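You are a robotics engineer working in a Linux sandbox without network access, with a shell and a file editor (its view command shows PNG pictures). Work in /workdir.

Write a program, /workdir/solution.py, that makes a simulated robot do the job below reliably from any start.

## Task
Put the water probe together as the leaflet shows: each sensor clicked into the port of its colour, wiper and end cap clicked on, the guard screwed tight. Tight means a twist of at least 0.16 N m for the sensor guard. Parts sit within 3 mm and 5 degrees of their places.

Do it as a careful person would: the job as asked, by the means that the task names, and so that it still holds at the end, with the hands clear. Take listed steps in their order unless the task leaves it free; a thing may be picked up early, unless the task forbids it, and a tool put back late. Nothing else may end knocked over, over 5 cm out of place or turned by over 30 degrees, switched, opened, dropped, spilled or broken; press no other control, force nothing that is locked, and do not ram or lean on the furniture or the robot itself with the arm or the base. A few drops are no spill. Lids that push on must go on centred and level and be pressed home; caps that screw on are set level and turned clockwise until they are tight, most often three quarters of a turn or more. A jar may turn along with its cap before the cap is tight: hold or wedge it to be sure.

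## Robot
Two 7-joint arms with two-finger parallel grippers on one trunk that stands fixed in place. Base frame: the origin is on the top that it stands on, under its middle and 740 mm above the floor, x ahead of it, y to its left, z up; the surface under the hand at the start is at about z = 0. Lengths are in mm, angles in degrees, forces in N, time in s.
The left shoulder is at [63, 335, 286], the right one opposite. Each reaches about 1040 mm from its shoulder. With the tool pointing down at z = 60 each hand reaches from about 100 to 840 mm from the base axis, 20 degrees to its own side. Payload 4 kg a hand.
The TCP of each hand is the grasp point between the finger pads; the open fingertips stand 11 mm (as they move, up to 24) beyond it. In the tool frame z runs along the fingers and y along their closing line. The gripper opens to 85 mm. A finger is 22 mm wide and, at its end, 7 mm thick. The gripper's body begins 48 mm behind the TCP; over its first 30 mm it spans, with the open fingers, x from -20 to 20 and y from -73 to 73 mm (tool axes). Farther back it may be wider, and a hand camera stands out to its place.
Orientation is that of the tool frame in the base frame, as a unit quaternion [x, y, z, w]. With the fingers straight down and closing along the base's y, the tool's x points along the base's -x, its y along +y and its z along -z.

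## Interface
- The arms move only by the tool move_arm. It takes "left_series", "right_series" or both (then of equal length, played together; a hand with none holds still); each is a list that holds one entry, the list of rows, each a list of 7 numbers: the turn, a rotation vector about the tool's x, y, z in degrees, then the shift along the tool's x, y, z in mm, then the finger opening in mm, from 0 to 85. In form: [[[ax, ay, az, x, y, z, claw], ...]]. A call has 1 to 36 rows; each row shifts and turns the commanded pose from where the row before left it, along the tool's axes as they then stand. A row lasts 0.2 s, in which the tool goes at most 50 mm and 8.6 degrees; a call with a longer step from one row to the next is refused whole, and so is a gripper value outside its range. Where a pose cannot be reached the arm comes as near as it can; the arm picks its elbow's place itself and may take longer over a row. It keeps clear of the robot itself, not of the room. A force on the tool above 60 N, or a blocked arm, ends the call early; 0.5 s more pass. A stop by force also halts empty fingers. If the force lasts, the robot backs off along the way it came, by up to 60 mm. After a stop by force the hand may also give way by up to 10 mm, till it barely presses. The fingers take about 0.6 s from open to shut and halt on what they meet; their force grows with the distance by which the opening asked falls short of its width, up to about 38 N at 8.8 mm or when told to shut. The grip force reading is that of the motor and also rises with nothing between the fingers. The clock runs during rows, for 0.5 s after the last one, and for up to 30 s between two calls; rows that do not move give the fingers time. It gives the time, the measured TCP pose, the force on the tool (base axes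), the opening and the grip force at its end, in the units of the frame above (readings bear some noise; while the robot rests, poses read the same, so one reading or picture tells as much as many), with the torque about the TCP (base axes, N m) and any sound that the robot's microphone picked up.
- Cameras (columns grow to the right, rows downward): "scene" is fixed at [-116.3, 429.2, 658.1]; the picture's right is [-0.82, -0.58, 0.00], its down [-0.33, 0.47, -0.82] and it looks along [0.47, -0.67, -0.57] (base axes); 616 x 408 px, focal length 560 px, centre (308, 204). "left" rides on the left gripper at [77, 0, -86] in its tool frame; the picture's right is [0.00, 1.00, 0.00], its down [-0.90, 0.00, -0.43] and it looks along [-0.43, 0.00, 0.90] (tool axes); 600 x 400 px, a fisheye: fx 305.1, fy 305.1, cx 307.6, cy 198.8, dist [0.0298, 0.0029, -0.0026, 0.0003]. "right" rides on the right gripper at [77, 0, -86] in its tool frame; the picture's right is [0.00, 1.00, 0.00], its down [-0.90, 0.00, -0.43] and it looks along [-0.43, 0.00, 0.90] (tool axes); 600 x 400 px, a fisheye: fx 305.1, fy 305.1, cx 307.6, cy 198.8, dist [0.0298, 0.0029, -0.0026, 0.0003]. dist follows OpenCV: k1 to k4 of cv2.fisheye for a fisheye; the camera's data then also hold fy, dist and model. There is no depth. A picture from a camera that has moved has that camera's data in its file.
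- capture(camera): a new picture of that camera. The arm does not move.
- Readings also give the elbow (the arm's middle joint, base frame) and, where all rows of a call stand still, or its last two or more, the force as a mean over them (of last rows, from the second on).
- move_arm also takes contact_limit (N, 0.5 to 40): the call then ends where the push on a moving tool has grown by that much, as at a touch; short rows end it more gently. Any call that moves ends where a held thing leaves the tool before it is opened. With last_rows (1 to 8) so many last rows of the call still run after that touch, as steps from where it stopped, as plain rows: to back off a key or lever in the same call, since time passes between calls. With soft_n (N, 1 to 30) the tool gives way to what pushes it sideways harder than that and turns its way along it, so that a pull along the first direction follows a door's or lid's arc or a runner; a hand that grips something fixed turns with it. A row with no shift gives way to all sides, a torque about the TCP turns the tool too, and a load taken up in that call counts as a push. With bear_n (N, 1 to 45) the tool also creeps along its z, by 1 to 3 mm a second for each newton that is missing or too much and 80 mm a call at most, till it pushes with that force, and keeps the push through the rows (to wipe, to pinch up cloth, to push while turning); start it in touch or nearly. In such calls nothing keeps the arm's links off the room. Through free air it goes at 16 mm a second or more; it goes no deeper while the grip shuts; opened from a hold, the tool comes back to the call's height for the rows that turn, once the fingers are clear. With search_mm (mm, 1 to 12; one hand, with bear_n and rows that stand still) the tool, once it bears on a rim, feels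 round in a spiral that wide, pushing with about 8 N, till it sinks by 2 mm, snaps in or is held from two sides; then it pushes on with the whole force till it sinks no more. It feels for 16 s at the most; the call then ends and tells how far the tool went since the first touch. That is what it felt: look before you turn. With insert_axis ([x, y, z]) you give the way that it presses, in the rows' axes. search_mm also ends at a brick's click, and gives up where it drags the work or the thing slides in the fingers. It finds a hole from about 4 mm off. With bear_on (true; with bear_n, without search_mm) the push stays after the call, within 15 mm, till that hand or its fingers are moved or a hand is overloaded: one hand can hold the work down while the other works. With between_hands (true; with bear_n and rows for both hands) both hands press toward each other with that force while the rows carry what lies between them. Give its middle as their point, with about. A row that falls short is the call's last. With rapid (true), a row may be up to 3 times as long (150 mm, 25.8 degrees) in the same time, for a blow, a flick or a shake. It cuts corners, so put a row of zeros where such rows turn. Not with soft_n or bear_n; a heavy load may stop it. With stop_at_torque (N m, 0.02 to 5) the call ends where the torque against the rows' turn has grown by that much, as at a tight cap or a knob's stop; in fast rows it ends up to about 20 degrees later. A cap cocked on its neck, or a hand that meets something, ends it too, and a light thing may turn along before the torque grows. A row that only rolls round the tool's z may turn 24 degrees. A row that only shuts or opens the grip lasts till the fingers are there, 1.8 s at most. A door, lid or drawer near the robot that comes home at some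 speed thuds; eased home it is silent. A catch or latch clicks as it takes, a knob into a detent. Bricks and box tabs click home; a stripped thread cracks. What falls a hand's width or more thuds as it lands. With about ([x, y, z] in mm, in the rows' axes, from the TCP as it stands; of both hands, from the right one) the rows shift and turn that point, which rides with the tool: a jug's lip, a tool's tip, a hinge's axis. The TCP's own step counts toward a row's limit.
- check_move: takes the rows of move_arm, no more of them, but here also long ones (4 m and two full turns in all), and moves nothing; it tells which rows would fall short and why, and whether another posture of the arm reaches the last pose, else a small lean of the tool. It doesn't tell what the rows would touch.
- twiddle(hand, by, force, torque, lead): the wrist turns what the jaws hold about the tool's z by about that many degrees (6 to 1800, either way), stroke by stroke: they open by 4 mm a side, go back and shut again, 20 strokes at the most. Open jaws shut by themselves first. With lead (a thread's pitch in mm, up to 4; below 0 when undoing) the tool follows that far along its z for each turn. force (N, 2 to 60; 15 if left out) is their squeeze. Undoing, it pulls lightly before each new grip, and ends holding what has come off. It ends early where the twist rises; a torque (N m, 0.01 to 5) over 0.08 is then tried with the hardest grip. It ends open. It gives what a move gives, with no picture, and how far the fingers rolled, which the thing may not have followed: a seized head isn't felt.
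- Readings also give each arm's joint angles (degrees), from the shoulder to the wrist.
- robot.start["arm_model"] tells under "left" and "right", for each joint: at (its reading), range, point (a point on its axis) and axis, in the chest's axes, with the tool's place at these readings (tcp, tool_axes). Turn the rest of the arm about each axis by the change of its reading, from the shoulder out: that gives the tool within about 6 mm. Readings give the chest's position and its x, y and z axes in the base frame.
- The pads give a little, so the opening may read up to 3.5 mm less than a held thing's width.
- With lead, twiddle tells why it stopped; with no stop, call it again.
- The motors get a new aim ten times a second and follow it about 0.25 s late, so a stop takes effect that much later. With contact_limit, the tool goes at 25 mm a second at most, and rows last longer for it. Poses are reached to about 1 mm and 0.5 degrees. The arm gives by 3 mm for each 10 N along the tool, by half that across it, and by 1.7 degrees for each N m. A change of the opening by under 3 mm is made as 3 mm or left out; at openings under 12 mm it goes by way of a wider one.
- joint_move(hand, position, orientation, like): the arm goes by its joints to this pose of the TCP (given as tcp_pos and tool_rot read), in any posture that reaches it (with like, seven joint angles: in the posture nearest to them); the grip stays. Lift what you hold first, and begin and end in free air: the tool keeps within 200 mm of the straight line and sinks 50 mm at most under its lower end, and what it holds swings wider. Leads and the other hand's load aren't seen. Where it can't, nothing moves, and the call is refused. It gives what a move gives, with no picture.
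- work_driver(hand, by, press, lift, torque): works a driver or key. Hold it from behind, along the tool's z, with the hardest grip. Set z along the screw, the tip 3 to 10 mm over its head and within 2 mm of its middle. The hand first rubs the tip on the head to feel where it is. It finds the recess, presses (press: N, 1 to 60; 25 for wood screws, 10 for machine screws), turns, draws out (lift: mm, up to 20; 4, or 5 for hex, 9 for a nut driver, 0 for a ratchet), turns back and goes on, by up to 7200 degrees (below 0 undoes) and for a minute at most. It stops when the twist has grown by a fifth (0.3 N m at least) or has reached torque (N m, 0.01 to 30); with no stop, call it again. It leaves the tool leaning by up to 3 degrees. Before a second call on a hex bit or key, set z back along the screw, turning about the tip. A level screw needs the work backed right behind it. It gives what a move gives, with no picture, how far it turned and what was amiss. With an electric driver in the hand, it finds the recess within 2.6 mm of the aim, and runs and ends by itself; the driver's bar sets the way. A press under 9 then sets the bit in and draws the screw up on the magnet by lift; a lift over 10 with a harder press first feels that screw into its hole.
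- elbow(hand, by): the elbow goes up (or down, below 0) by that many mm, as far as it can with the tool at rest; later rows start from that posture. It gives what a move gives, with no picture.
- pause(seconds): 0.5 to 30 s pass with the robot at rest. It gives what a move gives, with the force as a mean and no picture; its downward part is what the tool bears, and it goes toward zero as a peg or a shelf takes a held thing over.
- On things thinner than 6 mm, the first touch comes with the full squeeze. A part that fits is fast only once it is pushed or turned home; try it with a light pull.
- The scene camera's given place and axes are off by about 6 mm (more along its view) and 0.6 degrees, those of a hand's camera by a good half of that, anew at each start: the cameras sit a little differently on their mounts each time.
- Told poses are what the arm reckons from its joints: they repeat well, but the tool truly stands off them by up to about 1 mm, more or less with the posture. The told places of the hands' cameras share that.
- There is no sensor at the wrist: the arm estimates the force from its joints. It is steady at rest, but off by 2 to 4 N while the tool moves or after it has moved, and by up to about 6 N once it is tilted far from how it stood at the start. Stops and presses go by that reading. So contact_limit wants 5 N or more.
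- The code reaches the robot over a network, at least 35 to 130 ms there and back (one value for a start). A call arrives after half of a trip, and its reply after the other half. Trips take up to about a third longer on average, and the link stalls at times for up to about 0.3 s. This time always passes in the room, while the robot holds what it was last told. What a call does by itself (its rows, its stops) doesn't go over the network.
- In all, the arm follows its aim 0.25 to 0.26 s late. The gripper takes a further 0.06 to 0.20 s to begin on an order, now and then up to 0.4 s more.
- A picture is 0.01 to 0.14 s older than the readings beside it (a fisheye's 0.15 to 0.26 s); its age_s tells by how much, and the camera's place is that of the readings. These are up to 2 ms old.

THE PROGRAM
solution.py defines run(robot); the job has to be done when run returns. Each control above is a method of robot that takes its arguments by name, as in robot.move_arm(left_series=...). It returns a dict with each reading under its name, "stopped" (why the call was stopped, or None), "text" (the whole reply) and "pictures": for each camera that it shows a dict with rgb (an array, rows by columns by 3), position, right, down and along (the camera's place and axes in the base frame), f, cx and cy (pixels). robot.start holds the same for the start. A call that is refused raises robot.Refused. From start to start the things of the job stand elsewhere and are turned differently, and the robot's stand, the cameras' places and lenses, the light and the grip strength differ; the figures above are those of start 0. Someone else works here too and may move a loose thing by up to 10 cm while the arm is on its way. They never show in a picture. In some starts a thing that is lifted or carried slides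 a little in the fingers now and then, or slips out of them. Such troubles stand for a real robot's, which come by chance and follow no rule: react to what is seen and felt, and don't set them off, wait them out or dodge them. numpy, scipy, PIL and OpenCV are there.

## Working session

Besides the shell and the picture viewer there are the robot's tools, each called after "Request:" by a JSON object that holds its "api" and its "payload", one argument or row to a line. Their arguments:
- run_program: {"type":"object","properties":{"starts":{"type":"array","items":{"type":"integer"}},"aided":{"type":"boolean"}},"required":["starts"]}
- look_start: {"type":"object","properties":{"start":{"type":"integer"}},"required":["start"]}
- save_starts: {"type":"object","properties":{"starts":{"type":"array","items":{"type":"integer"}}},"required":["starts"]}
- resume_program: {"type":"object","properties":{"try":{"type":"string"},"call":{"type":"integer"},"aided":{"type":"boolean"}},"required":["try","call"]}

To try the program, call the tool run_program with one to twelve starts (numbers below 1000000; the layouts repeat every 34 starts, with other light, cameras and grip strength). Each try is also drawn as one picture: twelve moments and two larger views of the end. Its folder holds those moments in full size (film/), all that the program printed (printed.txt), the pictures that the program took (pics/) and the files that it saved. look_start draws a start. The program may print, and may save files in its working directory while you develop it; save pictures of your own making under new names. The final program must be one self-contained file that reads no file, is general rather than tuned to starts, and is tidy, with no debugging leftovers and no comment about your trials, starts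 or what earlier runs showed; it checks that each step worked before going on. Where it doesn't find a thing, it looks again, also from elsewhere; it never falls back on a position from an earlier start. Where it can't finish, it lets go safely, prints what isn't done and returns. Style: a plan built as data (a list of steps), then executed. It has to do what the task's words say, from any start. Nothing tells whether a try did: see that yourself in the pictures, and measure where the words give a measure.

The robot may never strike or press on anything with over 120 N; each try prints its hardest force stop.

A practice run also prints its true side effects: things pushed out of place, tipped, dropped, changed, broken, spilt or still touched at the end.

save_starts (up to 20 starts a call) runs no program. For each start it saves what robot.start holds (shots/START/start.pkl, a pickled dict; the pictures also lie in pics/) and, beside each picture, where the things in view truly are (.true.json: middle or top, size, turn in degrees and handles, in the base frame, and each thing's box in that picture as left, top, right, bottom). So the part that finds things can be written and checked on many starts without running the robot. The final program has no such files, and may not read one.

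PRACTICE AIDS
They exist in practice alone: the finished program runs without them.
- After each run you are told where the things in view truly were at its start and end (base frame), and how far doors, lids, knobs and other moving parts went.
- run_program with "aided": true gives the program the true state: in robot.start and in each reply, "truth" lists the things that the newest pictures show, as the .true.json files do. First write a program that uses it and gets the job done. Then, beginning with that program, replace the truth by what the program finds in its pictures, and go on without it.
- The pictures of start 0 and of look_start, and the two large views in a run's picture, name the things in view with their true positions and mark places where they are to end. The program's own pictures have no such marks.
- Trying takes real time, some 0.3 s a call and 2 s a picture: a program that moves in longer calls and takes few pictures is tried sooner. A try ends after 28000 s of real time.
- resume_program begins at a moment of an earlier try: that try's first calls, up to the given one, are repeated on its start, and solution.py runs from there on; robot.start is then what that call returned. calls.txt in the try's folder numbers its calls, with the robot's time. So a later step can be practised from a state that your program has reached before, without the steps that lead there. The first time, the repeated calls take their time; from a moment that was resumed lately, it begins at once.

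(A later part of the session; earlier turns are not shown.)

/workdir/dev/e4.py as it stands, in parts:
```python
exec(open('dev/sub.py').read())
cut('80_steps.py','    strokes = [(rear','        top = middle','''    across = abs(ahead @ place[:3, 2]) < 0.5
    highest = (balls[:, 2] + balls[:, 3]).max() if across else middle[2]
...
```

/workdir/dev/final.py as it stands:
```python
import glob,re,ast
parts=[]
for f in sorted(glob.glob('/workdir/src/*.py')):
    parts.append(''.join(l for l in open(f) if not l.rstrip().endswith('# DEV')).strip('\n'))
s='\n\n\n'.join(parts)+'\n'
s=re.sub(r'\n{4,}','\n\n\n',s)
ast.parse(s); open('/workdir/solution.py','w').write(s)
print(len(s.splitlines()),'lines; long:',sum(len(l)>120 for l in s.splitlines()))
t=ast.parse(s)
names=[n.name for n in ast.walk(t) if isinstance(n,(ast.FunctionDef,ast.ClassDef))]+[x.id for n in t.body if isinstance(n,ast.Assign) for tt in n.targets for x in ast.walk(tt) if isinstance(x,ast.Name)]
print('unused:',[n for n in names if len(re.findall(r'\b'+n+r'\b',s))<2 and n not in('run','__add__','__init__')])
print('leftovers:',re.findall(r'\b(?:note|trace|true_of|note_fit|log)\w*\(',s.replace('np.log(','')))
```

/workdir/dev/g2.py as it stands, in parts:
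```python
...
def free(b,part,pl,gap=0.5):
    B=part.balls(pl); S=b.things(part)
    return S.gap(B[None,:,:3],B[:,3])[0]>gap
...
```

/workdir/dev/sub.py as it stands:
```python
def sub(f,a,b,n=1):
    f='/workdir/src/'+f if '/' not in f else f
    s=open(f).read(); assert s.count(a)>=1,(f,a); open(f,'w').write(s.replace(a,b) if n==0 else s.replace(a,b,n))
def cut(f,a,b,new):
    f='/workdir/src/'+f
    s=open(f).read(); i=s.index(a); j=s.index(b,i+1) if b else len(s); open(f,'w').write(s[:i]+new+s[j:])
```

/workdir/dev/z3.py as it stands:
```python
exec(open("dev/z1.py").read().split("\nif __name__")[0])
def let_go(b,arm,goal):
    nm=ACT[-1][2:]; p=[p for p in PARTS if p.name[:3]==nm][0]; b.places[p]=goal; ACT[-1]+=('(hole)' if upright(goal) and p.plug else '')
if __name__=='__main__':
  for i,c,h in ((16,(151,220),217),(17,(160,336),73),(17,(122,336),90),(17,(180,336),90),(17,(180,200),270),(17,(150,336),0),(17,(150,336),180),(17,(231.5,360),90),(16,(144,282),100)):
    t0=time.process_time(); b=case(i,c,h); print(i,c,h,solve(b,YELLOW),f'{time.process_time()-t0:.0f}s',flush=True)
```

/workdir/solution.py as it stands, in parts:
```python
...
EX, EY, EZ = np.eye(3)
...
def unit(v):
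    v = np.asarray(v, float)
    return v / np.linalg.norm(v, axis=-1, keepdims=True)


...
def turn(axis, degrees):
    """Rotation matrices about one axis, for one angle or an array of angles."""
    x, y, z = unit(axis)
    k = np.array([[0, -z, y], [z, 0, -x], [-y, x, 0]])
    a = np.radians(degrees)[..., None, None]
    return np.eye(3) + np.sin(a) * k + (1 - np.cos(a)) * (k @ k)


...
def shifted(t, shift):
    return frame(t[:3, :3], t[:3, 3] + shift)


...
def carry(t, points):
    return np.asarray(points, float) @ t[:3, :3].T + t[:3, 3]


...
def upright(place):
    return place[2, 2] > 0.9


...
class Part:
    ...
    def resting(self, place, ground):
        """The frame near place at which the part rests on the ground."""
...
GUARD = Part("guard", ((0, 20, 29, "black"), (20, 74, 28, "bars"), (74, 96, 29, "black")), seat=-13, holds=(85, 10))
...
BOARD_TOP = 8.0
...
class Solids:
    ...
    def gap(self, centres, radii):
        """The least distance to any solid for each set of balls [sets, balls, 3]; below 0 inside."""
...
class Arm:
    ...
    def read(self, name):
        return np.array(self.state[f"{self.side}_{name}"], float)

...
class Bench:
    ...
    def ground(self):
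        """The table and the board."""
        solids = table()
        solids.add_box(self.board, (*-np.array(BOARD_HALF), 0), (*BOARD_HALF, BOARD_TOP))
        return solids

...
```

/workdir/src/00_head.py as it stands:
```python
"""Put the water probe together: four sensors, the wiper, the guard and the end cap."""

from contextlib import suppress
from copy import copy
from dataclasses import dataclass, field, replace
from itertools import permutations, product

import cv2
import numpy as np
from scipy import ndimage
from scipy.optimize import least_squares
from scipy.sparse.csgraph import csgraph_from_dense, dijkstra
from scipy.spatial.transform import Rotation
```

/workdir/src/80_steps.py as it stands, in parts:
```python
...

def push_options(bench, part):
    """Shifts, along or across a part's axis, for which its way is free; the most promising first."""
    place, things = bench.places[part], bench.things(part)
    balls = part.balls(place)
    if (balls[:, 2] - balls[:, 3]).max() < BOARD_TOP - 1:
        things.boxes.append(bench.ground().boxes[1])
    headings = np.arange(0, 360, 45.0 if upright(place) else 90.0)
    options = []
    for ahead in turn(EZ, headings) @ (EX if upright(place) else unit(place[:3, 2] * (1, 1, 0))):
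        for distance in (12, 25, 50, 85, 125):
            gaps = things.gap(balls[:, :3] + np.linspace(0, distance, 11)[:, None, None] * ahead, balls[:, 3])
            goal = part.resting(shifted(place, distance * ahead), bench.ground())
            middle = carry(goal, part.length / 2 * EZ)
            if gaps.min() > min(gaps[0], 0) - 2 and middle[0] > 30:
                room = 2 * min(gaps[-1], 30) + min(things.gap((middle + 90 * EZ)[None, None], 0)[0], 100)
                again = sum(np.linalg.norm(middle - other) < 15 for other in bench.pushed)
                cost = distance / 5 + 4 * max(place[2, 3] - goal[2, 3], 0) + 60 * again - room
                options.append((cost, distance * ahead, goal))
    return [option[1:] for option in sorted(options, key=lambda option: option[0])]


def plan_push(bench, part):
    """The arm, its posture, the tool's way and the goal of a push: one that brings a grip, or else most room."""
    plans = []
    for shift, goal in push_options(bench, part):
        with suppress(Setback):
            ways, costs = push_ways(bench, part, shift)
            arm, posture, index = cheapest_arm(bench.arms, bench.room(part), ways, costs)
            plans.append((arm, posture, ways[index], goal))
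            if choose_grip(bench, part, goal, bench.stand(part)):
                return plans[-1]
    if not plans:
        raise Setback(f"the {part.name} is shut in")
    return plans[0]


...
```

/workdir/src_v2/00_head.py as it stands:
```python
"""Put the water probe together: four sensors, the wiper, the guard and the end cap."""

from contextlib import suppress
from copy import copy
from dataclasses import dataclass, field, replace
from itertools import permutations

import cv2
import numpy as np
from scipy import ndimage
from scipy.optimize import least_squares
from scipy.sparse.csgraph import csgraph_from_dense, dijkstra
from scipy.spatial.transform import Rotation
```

Request:
{"api": "run_program", "payload": {
  "starts": [17,16,4,3],
  "aided": true
}}

```text
start 17: the program ran to its end; ended at 658 s after 304 calls; force stops 0; side effects: none; picture: runs/045_start17/film.png
truly, at the start (base frame, mm): blue sensor middle [212.0, 380.0, 40.0], turned -90.0 degrees; red sensor middle [212.0, 290.0, 43.0], turned -90.0 degrees; yellow sensor middle [212.0, 335.0, 44.0], turned -90.0 degrees; green sensor middle [212.0, 425.0, 44.0], turned -90.0 degrees; wiper middle [295.0, 390.0, 16.0], turned 127.0 degrees; sensor guard middle [206.0, 48.0, 37.0], turned 180.0 degrees; end cap middle [323.0, 61.0, 17.0], turned 46.0 degrees; water probe leaflet middle [486.0, 222.0, 143.0], turned -87.0 degrees; probe body middle [272.0, 230.0, 46.0], turned -90.0 degrees; grey work board middle [287.0, 230.0, 11.0], turned -90.0 degrees
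truly, at the end (base frame, mm): blue sensor middle [285.0, 243.0, 101.0], turned -15.0 degrees; red sensor middle [285.0, 218.0, 104.0], turned -105.0 degrees; yellow sensor middle [260.0, 243.0, 105.0], turned -150.0 degrees; green sensor middle [260.0, 218.0, 105.0], turned -120.0 degrees; wiper middle [299.0, 429.0, 16.0], turned -38.0 degrees; sensor guard middle [208.0, 16.0, 37.0], turned -61.0 degrees; end cap middle [304.0, 42.0, 17.0], turned 47.0 degrees
Done: find the probe and its parts.
Done: click in the red and the blue sensor.
NO GRIP to lay green sensor
LAID wiper TRUE [299.0, 429.0, 16.0] tilt 84 yaw -38.0
LAID guard TRUE [208.0, 16.0, 37.0] tilt 89 yaw -61.0
LAID end cap TRUE [304.0, 42.0, 17.0] tilt 0 yaw 47.0
Done: set up.
Done: click in the green and the yellow sensor.
Done: take the hands clear.
The probe is put together.

start 16: the program ran to its end; ended at 781 s after 366 calls; force stops 0; side effects: none; picture: runs/045_start16/film.png
truly, at the start (base frame, mm): blue sensor middle [212.0, 280.0, 40.0], turned -90.0 degrees; red sensor middle [212.0, 190.0, 43.0], turned -90.0 degrees; yellow sensor middle [212.0, 235.0, 44.0], turned -90.0 degrees; green sensor middle [212.0, 325.0, 44.0], turned -90.0 degrees; wiper middle [297.0, 75.0, 16.0], turned -121.0 degrees; sensor guard middle [184.0, -71.0, 37.0], turned 180.0 degrees; end cap middle [348.0, 224.0, 17.0], turned 110.0 degrees; water probe leaflet middle [496.0, 196.0, 143.0], turned -93.0 degrees; probe body middle [272.0, 130.0, 46.0], turned -90.0 degrees; grey work board middle [287.0, 130.0, 11.0], turned -90.0 degrees
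truly, at the end (base frame, mm): blue sensor middle [284.0, 144.0, 101.0], turned -105.0 degrees; red sensor middle [284.0, 119.0, 104.0], turned -105.0 degrees; yellow sensor middle [259.0, 144.0, 105.0], turned -120.0 degrees; green sensor middle [259.0, 119.0, 105.0], turned 121.0 degrees; wiper middle [305.0, 100.0, 16.0], turned 99.0 degrees; sensor guard middle [176.0, -94.0, 34.0], turned -96.0 degrees; end cap middle [332.0, 209.0, 17.0], turned 109.0 degrees
Done: find the probe and its parts.
Done: click in the red and the blue sensor.
LAID yellow sensor TRUE [166.0, 35.0, 6.0] tilt 90 yaw 4.0
LAID wiper TRUE [305.0, 100.0, 16.0] tilt 84 yaw 99.0
LAID guard TRUE [176.0, -94.0, 34.0] tilt 84 yaw -96.0
LAID end cap TRUE [331.0, 209.0, 17.0] tilt 0 yaw 109.0
Done: set up.
Done: click in the green and the yellow sensor.
Done: take the hands clear.
The probe is put together.

start 4: the program ran to its end; ended at 2073 s after 951 calls; force stops 0; side effects: wp guard on the floor; picture: runs/045_start4/film.png
truly, at the start (base frame, mm): blue sensor middle [212.0, 180.0, 40.0], turned -90.0 degrees; red sensor middle [212.0, 90.0, 43.0], turned -90.0 degrees; yellow sensor middle [212.0, 135.0, 44.0], turned -90.0 degrees; green sensor middle [212.0, 225.0, 44.0], turned -90.0 degrees; wiper middle [295.0, 259.0, 12.0], turned 137.0 degrees; sensor guard middle [171.0, -188.0, 35.0], turned 180.0 degrees; end cap middle [366.0, -158.0, 17.0], turned 165.0 degrees; water probe leaflet middle [502.0, -74.0, 143.0], turned -91.0 degrees; probe body middle [272.0, 30.0, 46.0], turned -90.0 degrees; grey work board middle [287.0, 30.0, 11.0], turned -90.0 degrees
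truly, at the end (base frame, mm): blue sensor middle [285.0, 42.0, 101.0], turned -90.0 degrees; red sensor middle [285.0, 17.0, 104.0], turned -105.0 degrees; yellow sensor middle [212.0, 134.0, 44.0], turned -90.0 degrees; green sensor middle [213.0, 224.0, 44.0], turned -90.0 degrees; wiper middle [399.0, 318.0, 8.0], turned -174.0 degrees; sensor guard middle [-342.0, -428.0, -692.0], turned 119.0 degrees; end cap middle [366.0, -159.0, 17.0], turned 165.0 degrees; probe body middle [273.0, 29.0, 46.0], turned -90.0 degrees; grey work board middle [287.0, 29.0, 11.0], turned -90.0 degrees; water probe leaflet middle [502.0, -74.0, 143.0], turned -91.0 degrees
Done: find the probe and its parts.
Done: click in the red and the blue sensor.
NO GRIP to lay yellow sensor
LAID wiper TRUE [327.0, 259.0, 12.0] tilt 92 yaw 117.0
Setback, trying to set up: the guard is nowhere to be seen.
NO GRIP to lay yellow sensor
LAID wiper TRUE [361.0, 287.0, 12.0] tilt 92 yaw -143.0
Setback, trying to set up: the guard is nowhere to be seen.
NO GRIP to lay yellow sensor
LAID wiper TRUE [399.0, 318.0, 8.0] tilt 84 yaw -174.0
Setback, trying to set up: the guard is nowhere to be seen.
NO GRIP to lay yellow sensor
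LAID wiper TRUE [399.0, 318.0, 8.0] tilt 84 yaw -174.0
Setback, trying to set up: the guard is nowhere to be seen.
NO GRIP to lay yellow sensor
LAID wiper TRUE [399.0, 318.0, 8.0] tilt 84 yaw -174.0
Setback, trying to set up: the guard is nowhere to be seen.
NO GRIP to lay yellow sensor
LAID wiper TRUE [399.0, 318.0, 8.0] tilt 84 yaw -174.0
Setback, trying to set up: the guard is nowhere to be seen.
NO GRIP to lay yellow sensor
LAID wiper TRUE [399.0, 318.0, 8.0] tilt 84 yaw -174.0
Setback, trying to set up: the guard is nowhere to be seen.
NO GRIP to lay yellow sensor
LAID wiper TRUE [399.0, 318.0, 8.0] tilt 84 yaw -174.0
Setback, trying to set up: the guard is nowhere to be seen.
Not done: set up; click in the green and the yellow sensor; take the hands clear.

start 3: the program ran to its end; ended at 723 s after 342 calls; force stops 0; side effects: none; picture: runs/045_start3/film.png
truly, at the start (base frame, mm): blue sensor middle [212.0, -20.0, 40.0], turned -90.0 degrees; red sensor middle [212.0, -110.0, 43.0], turned -90.0 degrees; yellow sensor middle [212.0, -65.0, 44.0], turned -90.0 degrees; green sensor middle [212.0, 25.0, 44.0], turned -90.0 degrees; wiper middle [182.0, 79.0, 12.0], turned 143.0 degrees; sensor guard middle [230.0, -321.0, 37.0], turned 151.0 degrees; end cap middle [376.0, -205.0, 17.0], turned -86.0 degrees; water probe leaflet middle [499.0, -164.0, 143.0], turned -91.0 degrees; probe body middle [272.0, -170.0, 46.0], turned -90.0 degrees; grey work board middle [287.0, -170.0, 11.0], turned -90.0 degrees
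truly, at the end (base frame, mm): blue sensor middle [284.0, -158.0, 101.0], turned -90.0 degrees; red sensor middle [284.0, -183.0, 104.0], turned -75.0 degrees; yellow sensor middle [259.0, -158.0, 105.0], turned -104.0 degrees; green sensor middle [259.0, -183.0, 105.0], turned -89.0 degrees; wiper middle [134.0, 195.0, 8.0], turned -92.0 degrees; sensor guard middle [208.0, -334.0, 36.0], turned -112.0 degrees; end cap middle [376.0, -205.0, 17.0], turned -86.0 degrees
Done: find the probe and its parts.
Done: click in the red and the blue sensor.
setup setback the right arm does not reach there
LAID wiper TRUE [134.0, 195.0, 8.0] tilt 84 yaw -92.0
LAID guard TRUE [209.0, -334.0, 36.0] tilt 88 yaw -112.0
LAID end cap TRUE [376.0, -205.0, 17.0] tilt 0 yaw -86.0
Done: set up.
Done: click in the green and the yellow sensor.
Done: take the hands clear.
The probe is put together.
```

```bash
cd /workdir && for r in 17 16 4 3; do echo == $r; grep -n "^>> push\|moving\|LAID\|SHOVE\|SETB" runs/045_start$r/log.txt | cut -c1-170 | head -16; done; grep -n "rest guard" runs/045_start4/log.txt | cut -c1-170 | head -12; cp solution.py /tmp/x_push_solution.py; python dev/final.py
```

```text
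== 17
211:>> push left [ 0.4 -0.2  0.1] [-0.3  0.2 -1. ] [-12.9  28.2   0. ] TRUE [295.0, 390.0, 16.0] tilt 84 yaw 127.0 [cpu 147]
214:>> pushed [285.7 413.1  15.7] TRUE [281.0, 411.0, 16.0] tilt 84 yaw -38.0 [cpu 147]
248:>> push left [0.5 0.4 0.8] [-0.2 -0.2 -1. ] [22.6 21.2  0. ] TRUE [280.0, 411.0, 17.0] tilt 82 yaw -34.0 [cpu 157]
251:>> pushed [299.4 428.7  15.8] TRUE [299.0, 429.0, 16.0] tilt 84 yaw -38.0 [cpu 157]
252:>> LAID wiper TRUE [299.0, 429.0, 16.0] tilt 84 yaw -38.0 [cpu 157]
268:>> push right [-0.1 -0.4 -0.4] [-0.2 -0.3 -1. ] [ 14.9 -27.2   0. ] TRUE [206.0, 48.0, 37.0] tilt 90 yaw 180.0 [cpu 164]
271:>> pushed [218.4  26.3  37.1] TRUE [220.0, 26.0, 37.0] tilt 90 yaw -59.0 [cpu 164]
288:>> push right [ 0.1 -0.4 -0.7] [-0.3 -0.  -1. ] [-26.5 -16.    0. ] TRUE [220.0, 26.0, 37.0] tilt 90 yaw -59.0 [cpu 169]
291:>> pushed [198.9  13.4  36.2] TRUE [208.0, 16.0, 37.0] tilt 89 yaw -61.0 [cpu 169]
292:>> LAID guard TRUE [208.0, 16.0, 37.0] tilt 89 yaw -61.0 [cpu 169]
307:>> push right [ 1.6 -0.1  0.1] [-0.  0. -1.] [-22.2 -22.2   0. ] TRUE [323.0, 61.0, 17.0] tilt 0 yaw 46.0 [cpu 171]
310:>> pushed [305.3  42.7  17. ] TRUE [304.0, 42.0, 17.0] tilt 0 yaw 47.0 [cpu 171]
311:>> LAID end cap TRUE [304.0, 42.0, 17.0] tilt 0 yaw 47.0 [cpu 171]
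== 16
242:>> push left [-0.6  0.8  0.4] [-0.3 -0.  -1. ] [36.4  2.6  0. ] TRUE [150.0, 34.0, 6.0] tilt 90 yaw -176.0 [cpu 159]
245:>> pushed [180.4  35.7   5.9] TRUE [166.0, 35.0, 6.0] tilt 90 yaw 4.0 [cpu 159]
246:>> LAID yellow sensor TRUE [166.0, 35.0, 6.0] tilt 90 yaw 4.0 [cpu 159]
269:>> push right [-0.4  0.1 -0.1] [-0.1  0.3 -1. ] [ 2.2 30.9  0. ] TRUE [297.0, 75.0, 16.0] tilt 84 yaw -121.0 [cpu 163]
272:>> pushed [298.9  99.8  15.8] TRUE [296.0, 96.0, 16.0] tilt 84 yaw 99.0 [cpu 163]
310:>> push right [-0.  -0.4 -0.2] [ 0.4  0.4 -0.8] [29.5  9.7  0. ] TRUE [296.0, 96.0, 16.0] tilt 84 yaw 99.0 [cpu 176]
313:>> pushed [320.  103.6  15.7] TRUE [305.0, 100.0, 16.0] tilt 84 yaw 99.0 [cpu 176]
314:>> LAID wiper TRUE [305.0, 100.0, 16.0] tilt 84 yaw 99.0 [cpu 176]
331:>> push right [-0.3  0.2 -0.4] [-0.2 -0.2 -1. ] [  5.7 -30.5   0. ] TRUE [184.0, -69.0, 36.0] tilt 81 yaw 180.0 [cpu 182]
334:>> pushed [188.5 -94.1  36.2] TRUE [189.0, -94.0, 35.0] tilt 87 yaw -88.0 [cpu 182]
357:>> push left [-0.4 -0.2  0.3] [-0.3 -0.  -1. ] [-30.7  -4.1   0. ] TRUE [189.0, -94.0, 35.0] tilt 87 yaw -88.0 [cpu 189]
360:>> pushed [164.5 -98.9  34. ] TRUE [176.0, -94.0, 34.0] tilt 84 yaw -96.0 [cpu 189]
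361:>> LAID guard TRUE [176.0, -94.0, 34.0] tilt 84 yaw -96.0 [cpu 189]
388:>> push right [-0.3 -0.2 -0.5] [ 0.3  0.1 -0.9] [-22.2 -22.2   0. ] TRUE [348.0, 226.0, 17.0] tilt 0 yaw 110.0 [cpu 192]
391:>> pushed [329.9 206.9  17. ] TRUE [331.0, 209.0, 17.0] tilt 0 yaw 109.0 [cpu 192]
392:>> LAID end cap TRUE [331.0, 209.0, 17.0] tilt 0 yaw 109.0 [cpu 192]
== 4
203:>> SHOVE FAILED the wiper is shut in [cpu 167]
216:>> push right [ 0.3 -0.4 -0.3] [ 0. -0. -1.] [ 23.  -20.8   0. ] TRUE [295.0, 259.0, 12.0] tilt 92 yaw 132.0 [cpu 171]
219:>> pushed [314.2 243.2  15.8] TRUE [327.0, 259.0, 12.0] tilt 92 yaw 117.0 [cpu 171]
220:>> LAID wiper TRUE [327.0, 259.0, 12.0] tilt 92 yaw 117.0 [cpu 171]
248:>> push right [-0.2  0.1  0.9] [-0.2 -0.3 -0.9] [ -0.1 -31.    0. ] TRUE [171.0, -189.0, 35.0] tilt 83 yaw 180.0 [cpu 178]
251:>> pushed [ 171.6 -212.7   33.9] TRUE [148.0, -559.0, 29.0] tilt 90 yaw -94.0 [cpu 178]
358:>> SETBACK the guard is nowhere to be seen [cpu 194]
415:>> push left [-0.6  0.5  1.2] [-0.1  0.3 -1. ] [19.1 24.5  0. ] TRUE [327.0, 259.0, 12.0] tilt 92 yaw 117.0 [cpu 309]
418:>> pushed [343.  279.4  12.2] TRUE [340.0, 272.0, 12.0] tilt 92 yaw 34.0 [cpu 309]
440:>> push left [0.1 0.5 0.5] [-0.  0. -1.] [24.5 19.   0. ] TRUE [340.0, 272.0, 12.0] tilt 92 yaw 34.0 [cpu 312]
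443:>> pushed [360.4 288.2  12.2] TRUE [361.0, 287.0, 12.0] tilt 92 yaw -143.0 [cpu 312]
444:>> LAID wiper TRUE [361.0, 287.0, 12.0] tilt 92 yaw -143.0 [cpu 312]
545:>> SETBACK the guard is nowhere to be seen [cpu 325]
612:>> push right [ 0.2 -0.5  0.5] [ 0.5  0.1 -0.8] [-18.8  24.7   0. ] TRUE [361.0, 287.0, 12.0] tilt 92 yaw -143.0 [cpu 421]
615:>> pushed [346.3 308.5   7.8] TRUE [353.0, 300.0, 11.0] tilt 90 yaw -142.0 [cpu 421]
630:>> push right [-0.3 -0.3 -1. ] [ 0.2  0.2 -1. ] [24.3 19.2  0. ] TRUE [353.0, 300.0, 11.0] tilt 90 yaw -142.0 [cpu 425]
== 3
276:>> push left [-0.1  0.2 -0.2] [-0.3 -0.1 -1. ] [17.2 25.8  0. ] TRUE [182.0, 80.0, 12.0] tilt 77 yaw 103.0 [cpu 163]
279:>> pushed [196.7 100.1   7.8] TRUE [104.0, 195.0, 8.0] tilt 84 yaw 19.0 [cpu 163]
310:>> push left [-0.  -0.5 -0.8] [-0.4  0.4 -0.8] [30.2  6.9  0. ] TRUE [102.0, 194.0, 8.0] tilt 84 yaw 18.0 [cpu 180]
313:>> pushed [126.4 199.8   7.8] TRUE [134.0, 195.0, 8.0] tilt 84 yaw -92.0 [cpu 180]
314:>> LAID wiper TRUE [134.0, 195.0, 8.0] tilt 84 yaw -92.0 [cpu 180]
335:>> push left [-0.1  0.1 -0.9] [ 0.  0. -1.] [-10.8 -29.    0. ] TRUE [231.0, -319.0, 37.0] tilt 90 yaw 71.0 [cpu 184]
338:>> pushed [ 221.8 -342.    37. ] TRUE [222.0, -341.0, 37.0] tilt 90 yaw -111.0 [cpu 184]
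363:>> push right [-0.6 -0.2 -0.2] [-0.3 -0.1 -1. ] [-29.   10.9   0. ] TRUE [222.0, -341.0, 37.0] tilt 90 yaw -111.0 [cpu 190]
366:>> pushed [ 198.1 -331.5   36.3] TRUE [209.0, -334.0, 36.0] tilt 88 yaw -112.0 [cpu 190]
367:>> LAID guard TRUE [209.0, -334.0, 36.0] tilt 88 yaw -112.0 [cpu 190]
379:>> SHOVE FAILED the end cap is shut in [cpu 191]
380:>> LAID end cap TRUE [376.0, -205.0, 17.0] tilt 0 yaw -86.0 [cpu 191]
64:>> fit2 rest guard s=0.13 c[ 204.3 -190.    55.9] tilt 0.2 head -62.2 foot moved [-4.2 -2.6 -0.1] err [33.3 -2.  20.9] T83/180 v[12, 16, 6, 17]
65:>> fit3 rest guard s=0.61 c[ 172.  -188.3   35.7] tilt 82.6 head 0.3 foot moved [ 1.1 -1.4  0.4] err [ 1.  -0.3  0.7] T83/180 v[5, 3, 6, 17]
66:>> fit4 rest guard s=0.58 c[ 171.8 -188.6   34.3] tilt 83.5 head 0.3 foot moved [-0.2 -0.3  0.1] err [ 0.8 -0.6 -0.7] T83/180 v[5, 3, 6, 17]
67:>> fit5 rest guard s=0.57 c[ 171.4 -188.2   35.6] tilt 97.5 head -179.5 foot moved [ 0.3 -0.7  2.9] err [ 0.4 -0.2  0.6] T83/180 v[5, 3, 6, 17]
68:>> fit6 rest guard s=0.54 c[ 171.4 -188.5   34.1] tilt 96.0 head -179.6 foot moved [-0.  -0.3  0.2] err [ 0.4 -0.5 -0.9] T83/180 v[5, 3, 6, 17]
69:>> fit7 rest guard s=0.11 c[ 196.5 -184.4   38. ] tilt 88.9 head 82.7 foot moved [-14.    2.6   1.4] err [25.5  3.6  3. ] T83/180 v[6, 12, 16, 17]
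70:>> fit8 rest guard s=0.12 c[ 194.  -186.3   36.4] tilt 88.8 head 79.6 foot moved [-5.1 -1.4 -0.1] err [23.   1.7  1.4] T83/180 v[6, 12, 16, 17]
71:>> fit9 rest guard s=0.11 c[ 195.9 -186.5   37.4] tilt 91.0 head -97.5 foot moved [-2.7 -1.2  0.8] err [24.9  1.5  2.4] T83/180 v[16, 6, 17, 12]
72:>> fit10 rest guard s=0.12 c[ 193.6 -188.3   36.5] tilt 91.0 head -100.5 foot moved [ 0.2 -2.2  0. ] err [22.6 -0.3  1.5] T83/180 v[16, 6, 17, 12]
73:>> fit11 rest guard s=0.24 c[ 152.3 -188.2   32.9] tilt 83.1 head 0.3 foot moved [ 0.5  0.4 -1.9] err [-18.7  -0.2  -2.1] T83/180 v[6, 5, 3, 17]
74:>> fit12 rest guard s=0.25 c[ 152.4 -188.    33.6] tilt 84.5 head 0.1 foot moved [ 0.2  0.4 -0.1] err [-18.6  -0.   -1.4] T83/180 v[6, 5, 3, 17]
75:>> fit13 rest guard s=0.27 c[ 193.1 -188.3   37.9] tilt 83.1 head -0.3 foot moved [1.4 0.6 1.3] err [22.1 -0.3  2.9] T83/180 v[3, 16, 6, 17]
2010 lines; long: 0
unused: []
leftovers: []
```

View /workdir/runs/045_start4/film.png

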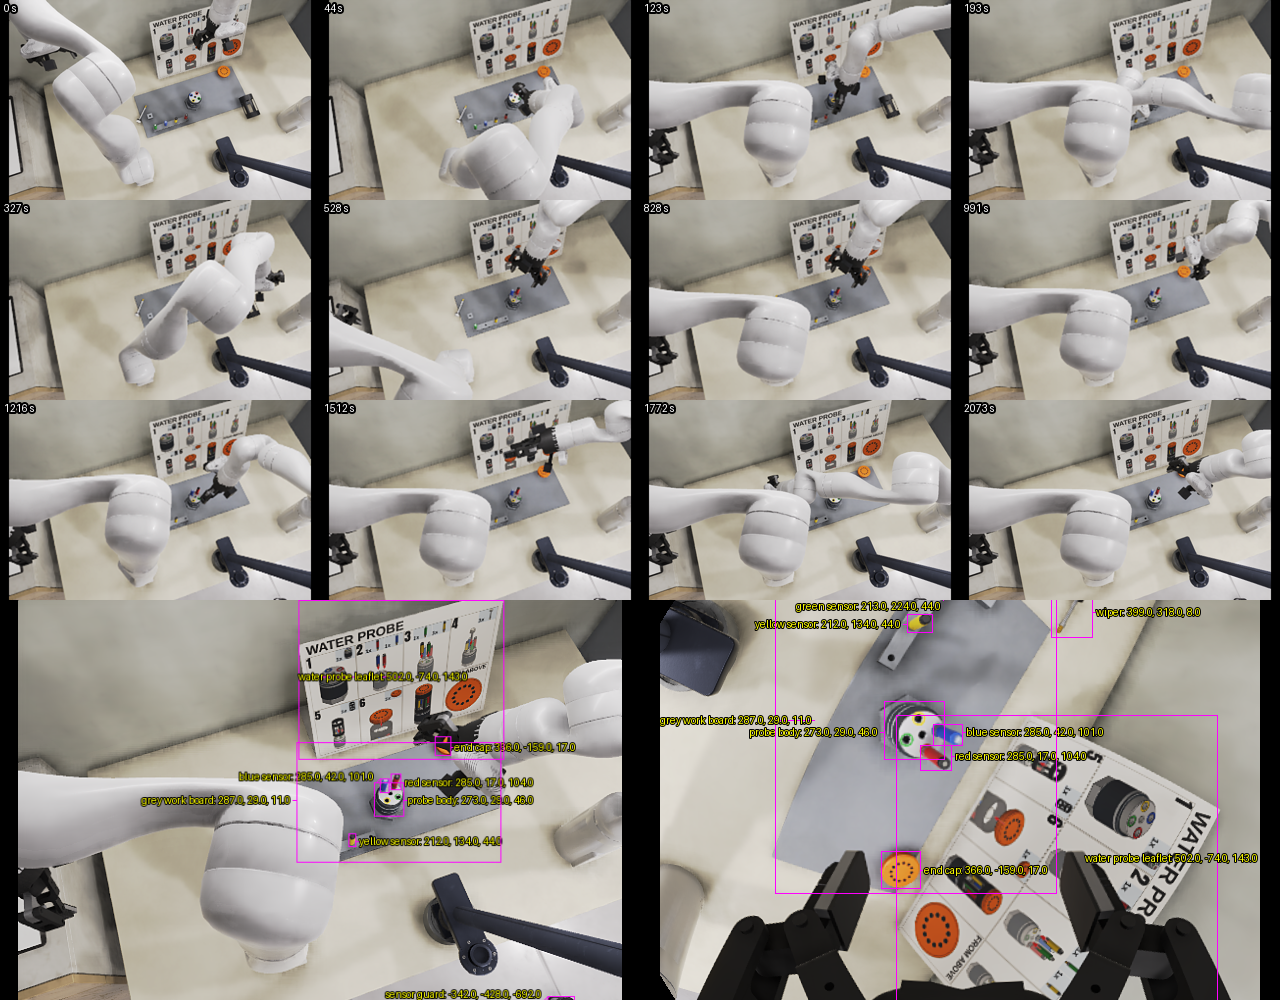

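```bash
cd /workdir && export OMP_NUM_THREADS=1 && cat > dev/e5.py <<'E'
exec(open('dev/sub.py').read())
cut('80_steps.py','def push_options','def plan_push','''def push_options(bench, part):
    """Shifts along or across a part's axis, each with its goal, the most promising first. The way has to be free,
    and must not lead sideways over an edge, from which the part would roll away."""
    place, things = bench.places[part], bench.things(part)
    balls, ends = part.balls(place), [0 * EZ, part.length * EZ]
    if (balls[:, 2] - balls[:, 3]).max() < BOARD_TOP - 1:
        things.boxes.append(bench.ground().boxes[1])
    axis, spacing = (EX, 45.0) if upright(place) else (unit(place[:3, 2] * (1, 1, 0)), 90.0)
    options = []
    for ahead, distance in product(turn(EZ, np.arange(0, 360, spacing)) @ axis, (12, 25, 50, 85, 125)):
        gaps = things.gap(balls[:, :3] + np.linspace(0, distance, 11)[:, None, None] * ahead, balls[:, 3])
        goal, beyond = (part.resting(shifted(place, way * ahead), bench.ground()) for way in (distance, distance + 20))
        middle, fall = carry(goal, part.length / 2 * EZ), carry(place - beyond, ends)[:, 2].max()
        if gaps.min() > min(gaps[0], 0) - 2 and middle[0] > 30 and (fall < 3 or abs(ahead @ place[:3, 2]) > 0.5):
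            room = 2 * min(gaps[-1], 30) + min(things.gap((middle + 90 * EZ)[None, None], 0)[0], 100)
            again = sum(np.linalg.norm(middle - other) < 15 for other in bench.pushed)
            options.append((distance / 5 + 4 * abs(fall) + 60 * again - room, distance * ahead, goal))
    return [option[1:] for option in sorted(options, key=lambda option: option[0])]


''')
E
python dev/e5.py && (python dev/z4.py "[35,90,0,55,60,62,65,72,106]" > /tmp/z4a.txt 2>&1 &) ; timeout 500 python dev/z3.py; sleep 45; cat /tmp/z4a.txt;  cat src/00_head.py dev/trace.py src/[1-9]*.py dev/x_drop.py > solution.py
```

```text
16 (151, 220) 217 r134 6s
17 (160, 336) 73 pushlA125z8L32>l145 75s
17 (122, 336) 90 pushlA125z9L45>l162 16s
17 (180, 336) 90 pushlX12z16L45>pushlA125z8L32>l175n 82s
17 (180, 200) 270 pushrX25z13L18>l148 17s
17 (150, 336) 0 mvyel(hole)>r78 18s
17 (150, 336) 180 pushrX125z12L18>mvyel>l124 105s
17 (231.5, 360) 90 pushlA85z13L18>l145 41s
16 (144, 282) 100 pushlA125z7L32>r170 33s
35 230.0 yel c[381.9 267.6  13.9]  tilt90.0 head-115.7 pushrX12z21L18>pushlX25z14L18>l163 41s
90 230.0 red c[111.2 311.1   5.9]  tilt90.0 head-112.1 pushrA50z10L45>pushlX25z11L45>pushlA25z8L45>pushlA25z10L45>pushrA125z7L32>FAIL 134s
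0 -170.0 red c[393.7 -20.4   8.6]  tilt82.5 head-97.3 FAIL(the red sensor is shut in) 9s
55 230.0 yel c[150.9 450.2   5.9]  tilt90.0 head-143.3 pushlX125z16L32>l196 55s
60 230.0 red c[226.9 270.1  13.9]  tilt90.0 head-142.8 pushrA85z9L0>r110 9s
62 230.0 gre c[165.2 305.9   8.8]  tilt96.5 head155.8 FAIL(the green sensor is shut in) 8s
65 30.0 yel c[104.8 204.4   5.9]  tilt90.0 head134.9 pushrA25z8L32>r255h22 171s
```

```bash
cd /workdir && export OMP_NUM_THREADS=1 && pkill -f z4.py; cat > dev/e6.py <<'E'
exec(open('dev/sub.py').read())
sub('80_steps.py','''    """Shifts along or across a part's axis, each with its goal, the most promising first. The way has to be free,
    and must not lead sideways over an edge, from which the part would roll away."""''','''    """Shifts along or across a part's axis, each with its goal, the most promising first. The way has to be free.
    A fall over an edge sets a part rolling, and the guard must not be rolled over one at all."""''')
sub('80_steps.py','''        if gaps.min() > min(gaps[0], 0) - 2 and middle[0] > 30 and (fall < 3 or abs(ahead @ place[:3, 2]) > 0.5):
''','''        runs_off = part == GUARD and fall > 2 and abs(ahead @ place[:3, 2]) < 0.5
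        if gaps.min() > min(gaps[0], 0) - 2 and middle[0] > 30 and not runs_off:
''')
sub('80_steps.py','4 * abs(fall)','8 * abs(fall)')
E
python dev/e6.py; timeout 300 python dev/z4.py "[62,0]"; cat src/00_head.py dev/trace.py src/[1-9]*.py dev/x_drop.py > solution.py
```

```text
62 230.0 gre c[165.2 305.9   8.8]  tilt96.5 head155.8 pushrX125z13L18>r164 18s
0 -170.0 red c[393.7 -20.4   8.6]  tilt82.5 head-97.3 FAIL(the red sensor is shut in) 9s
```

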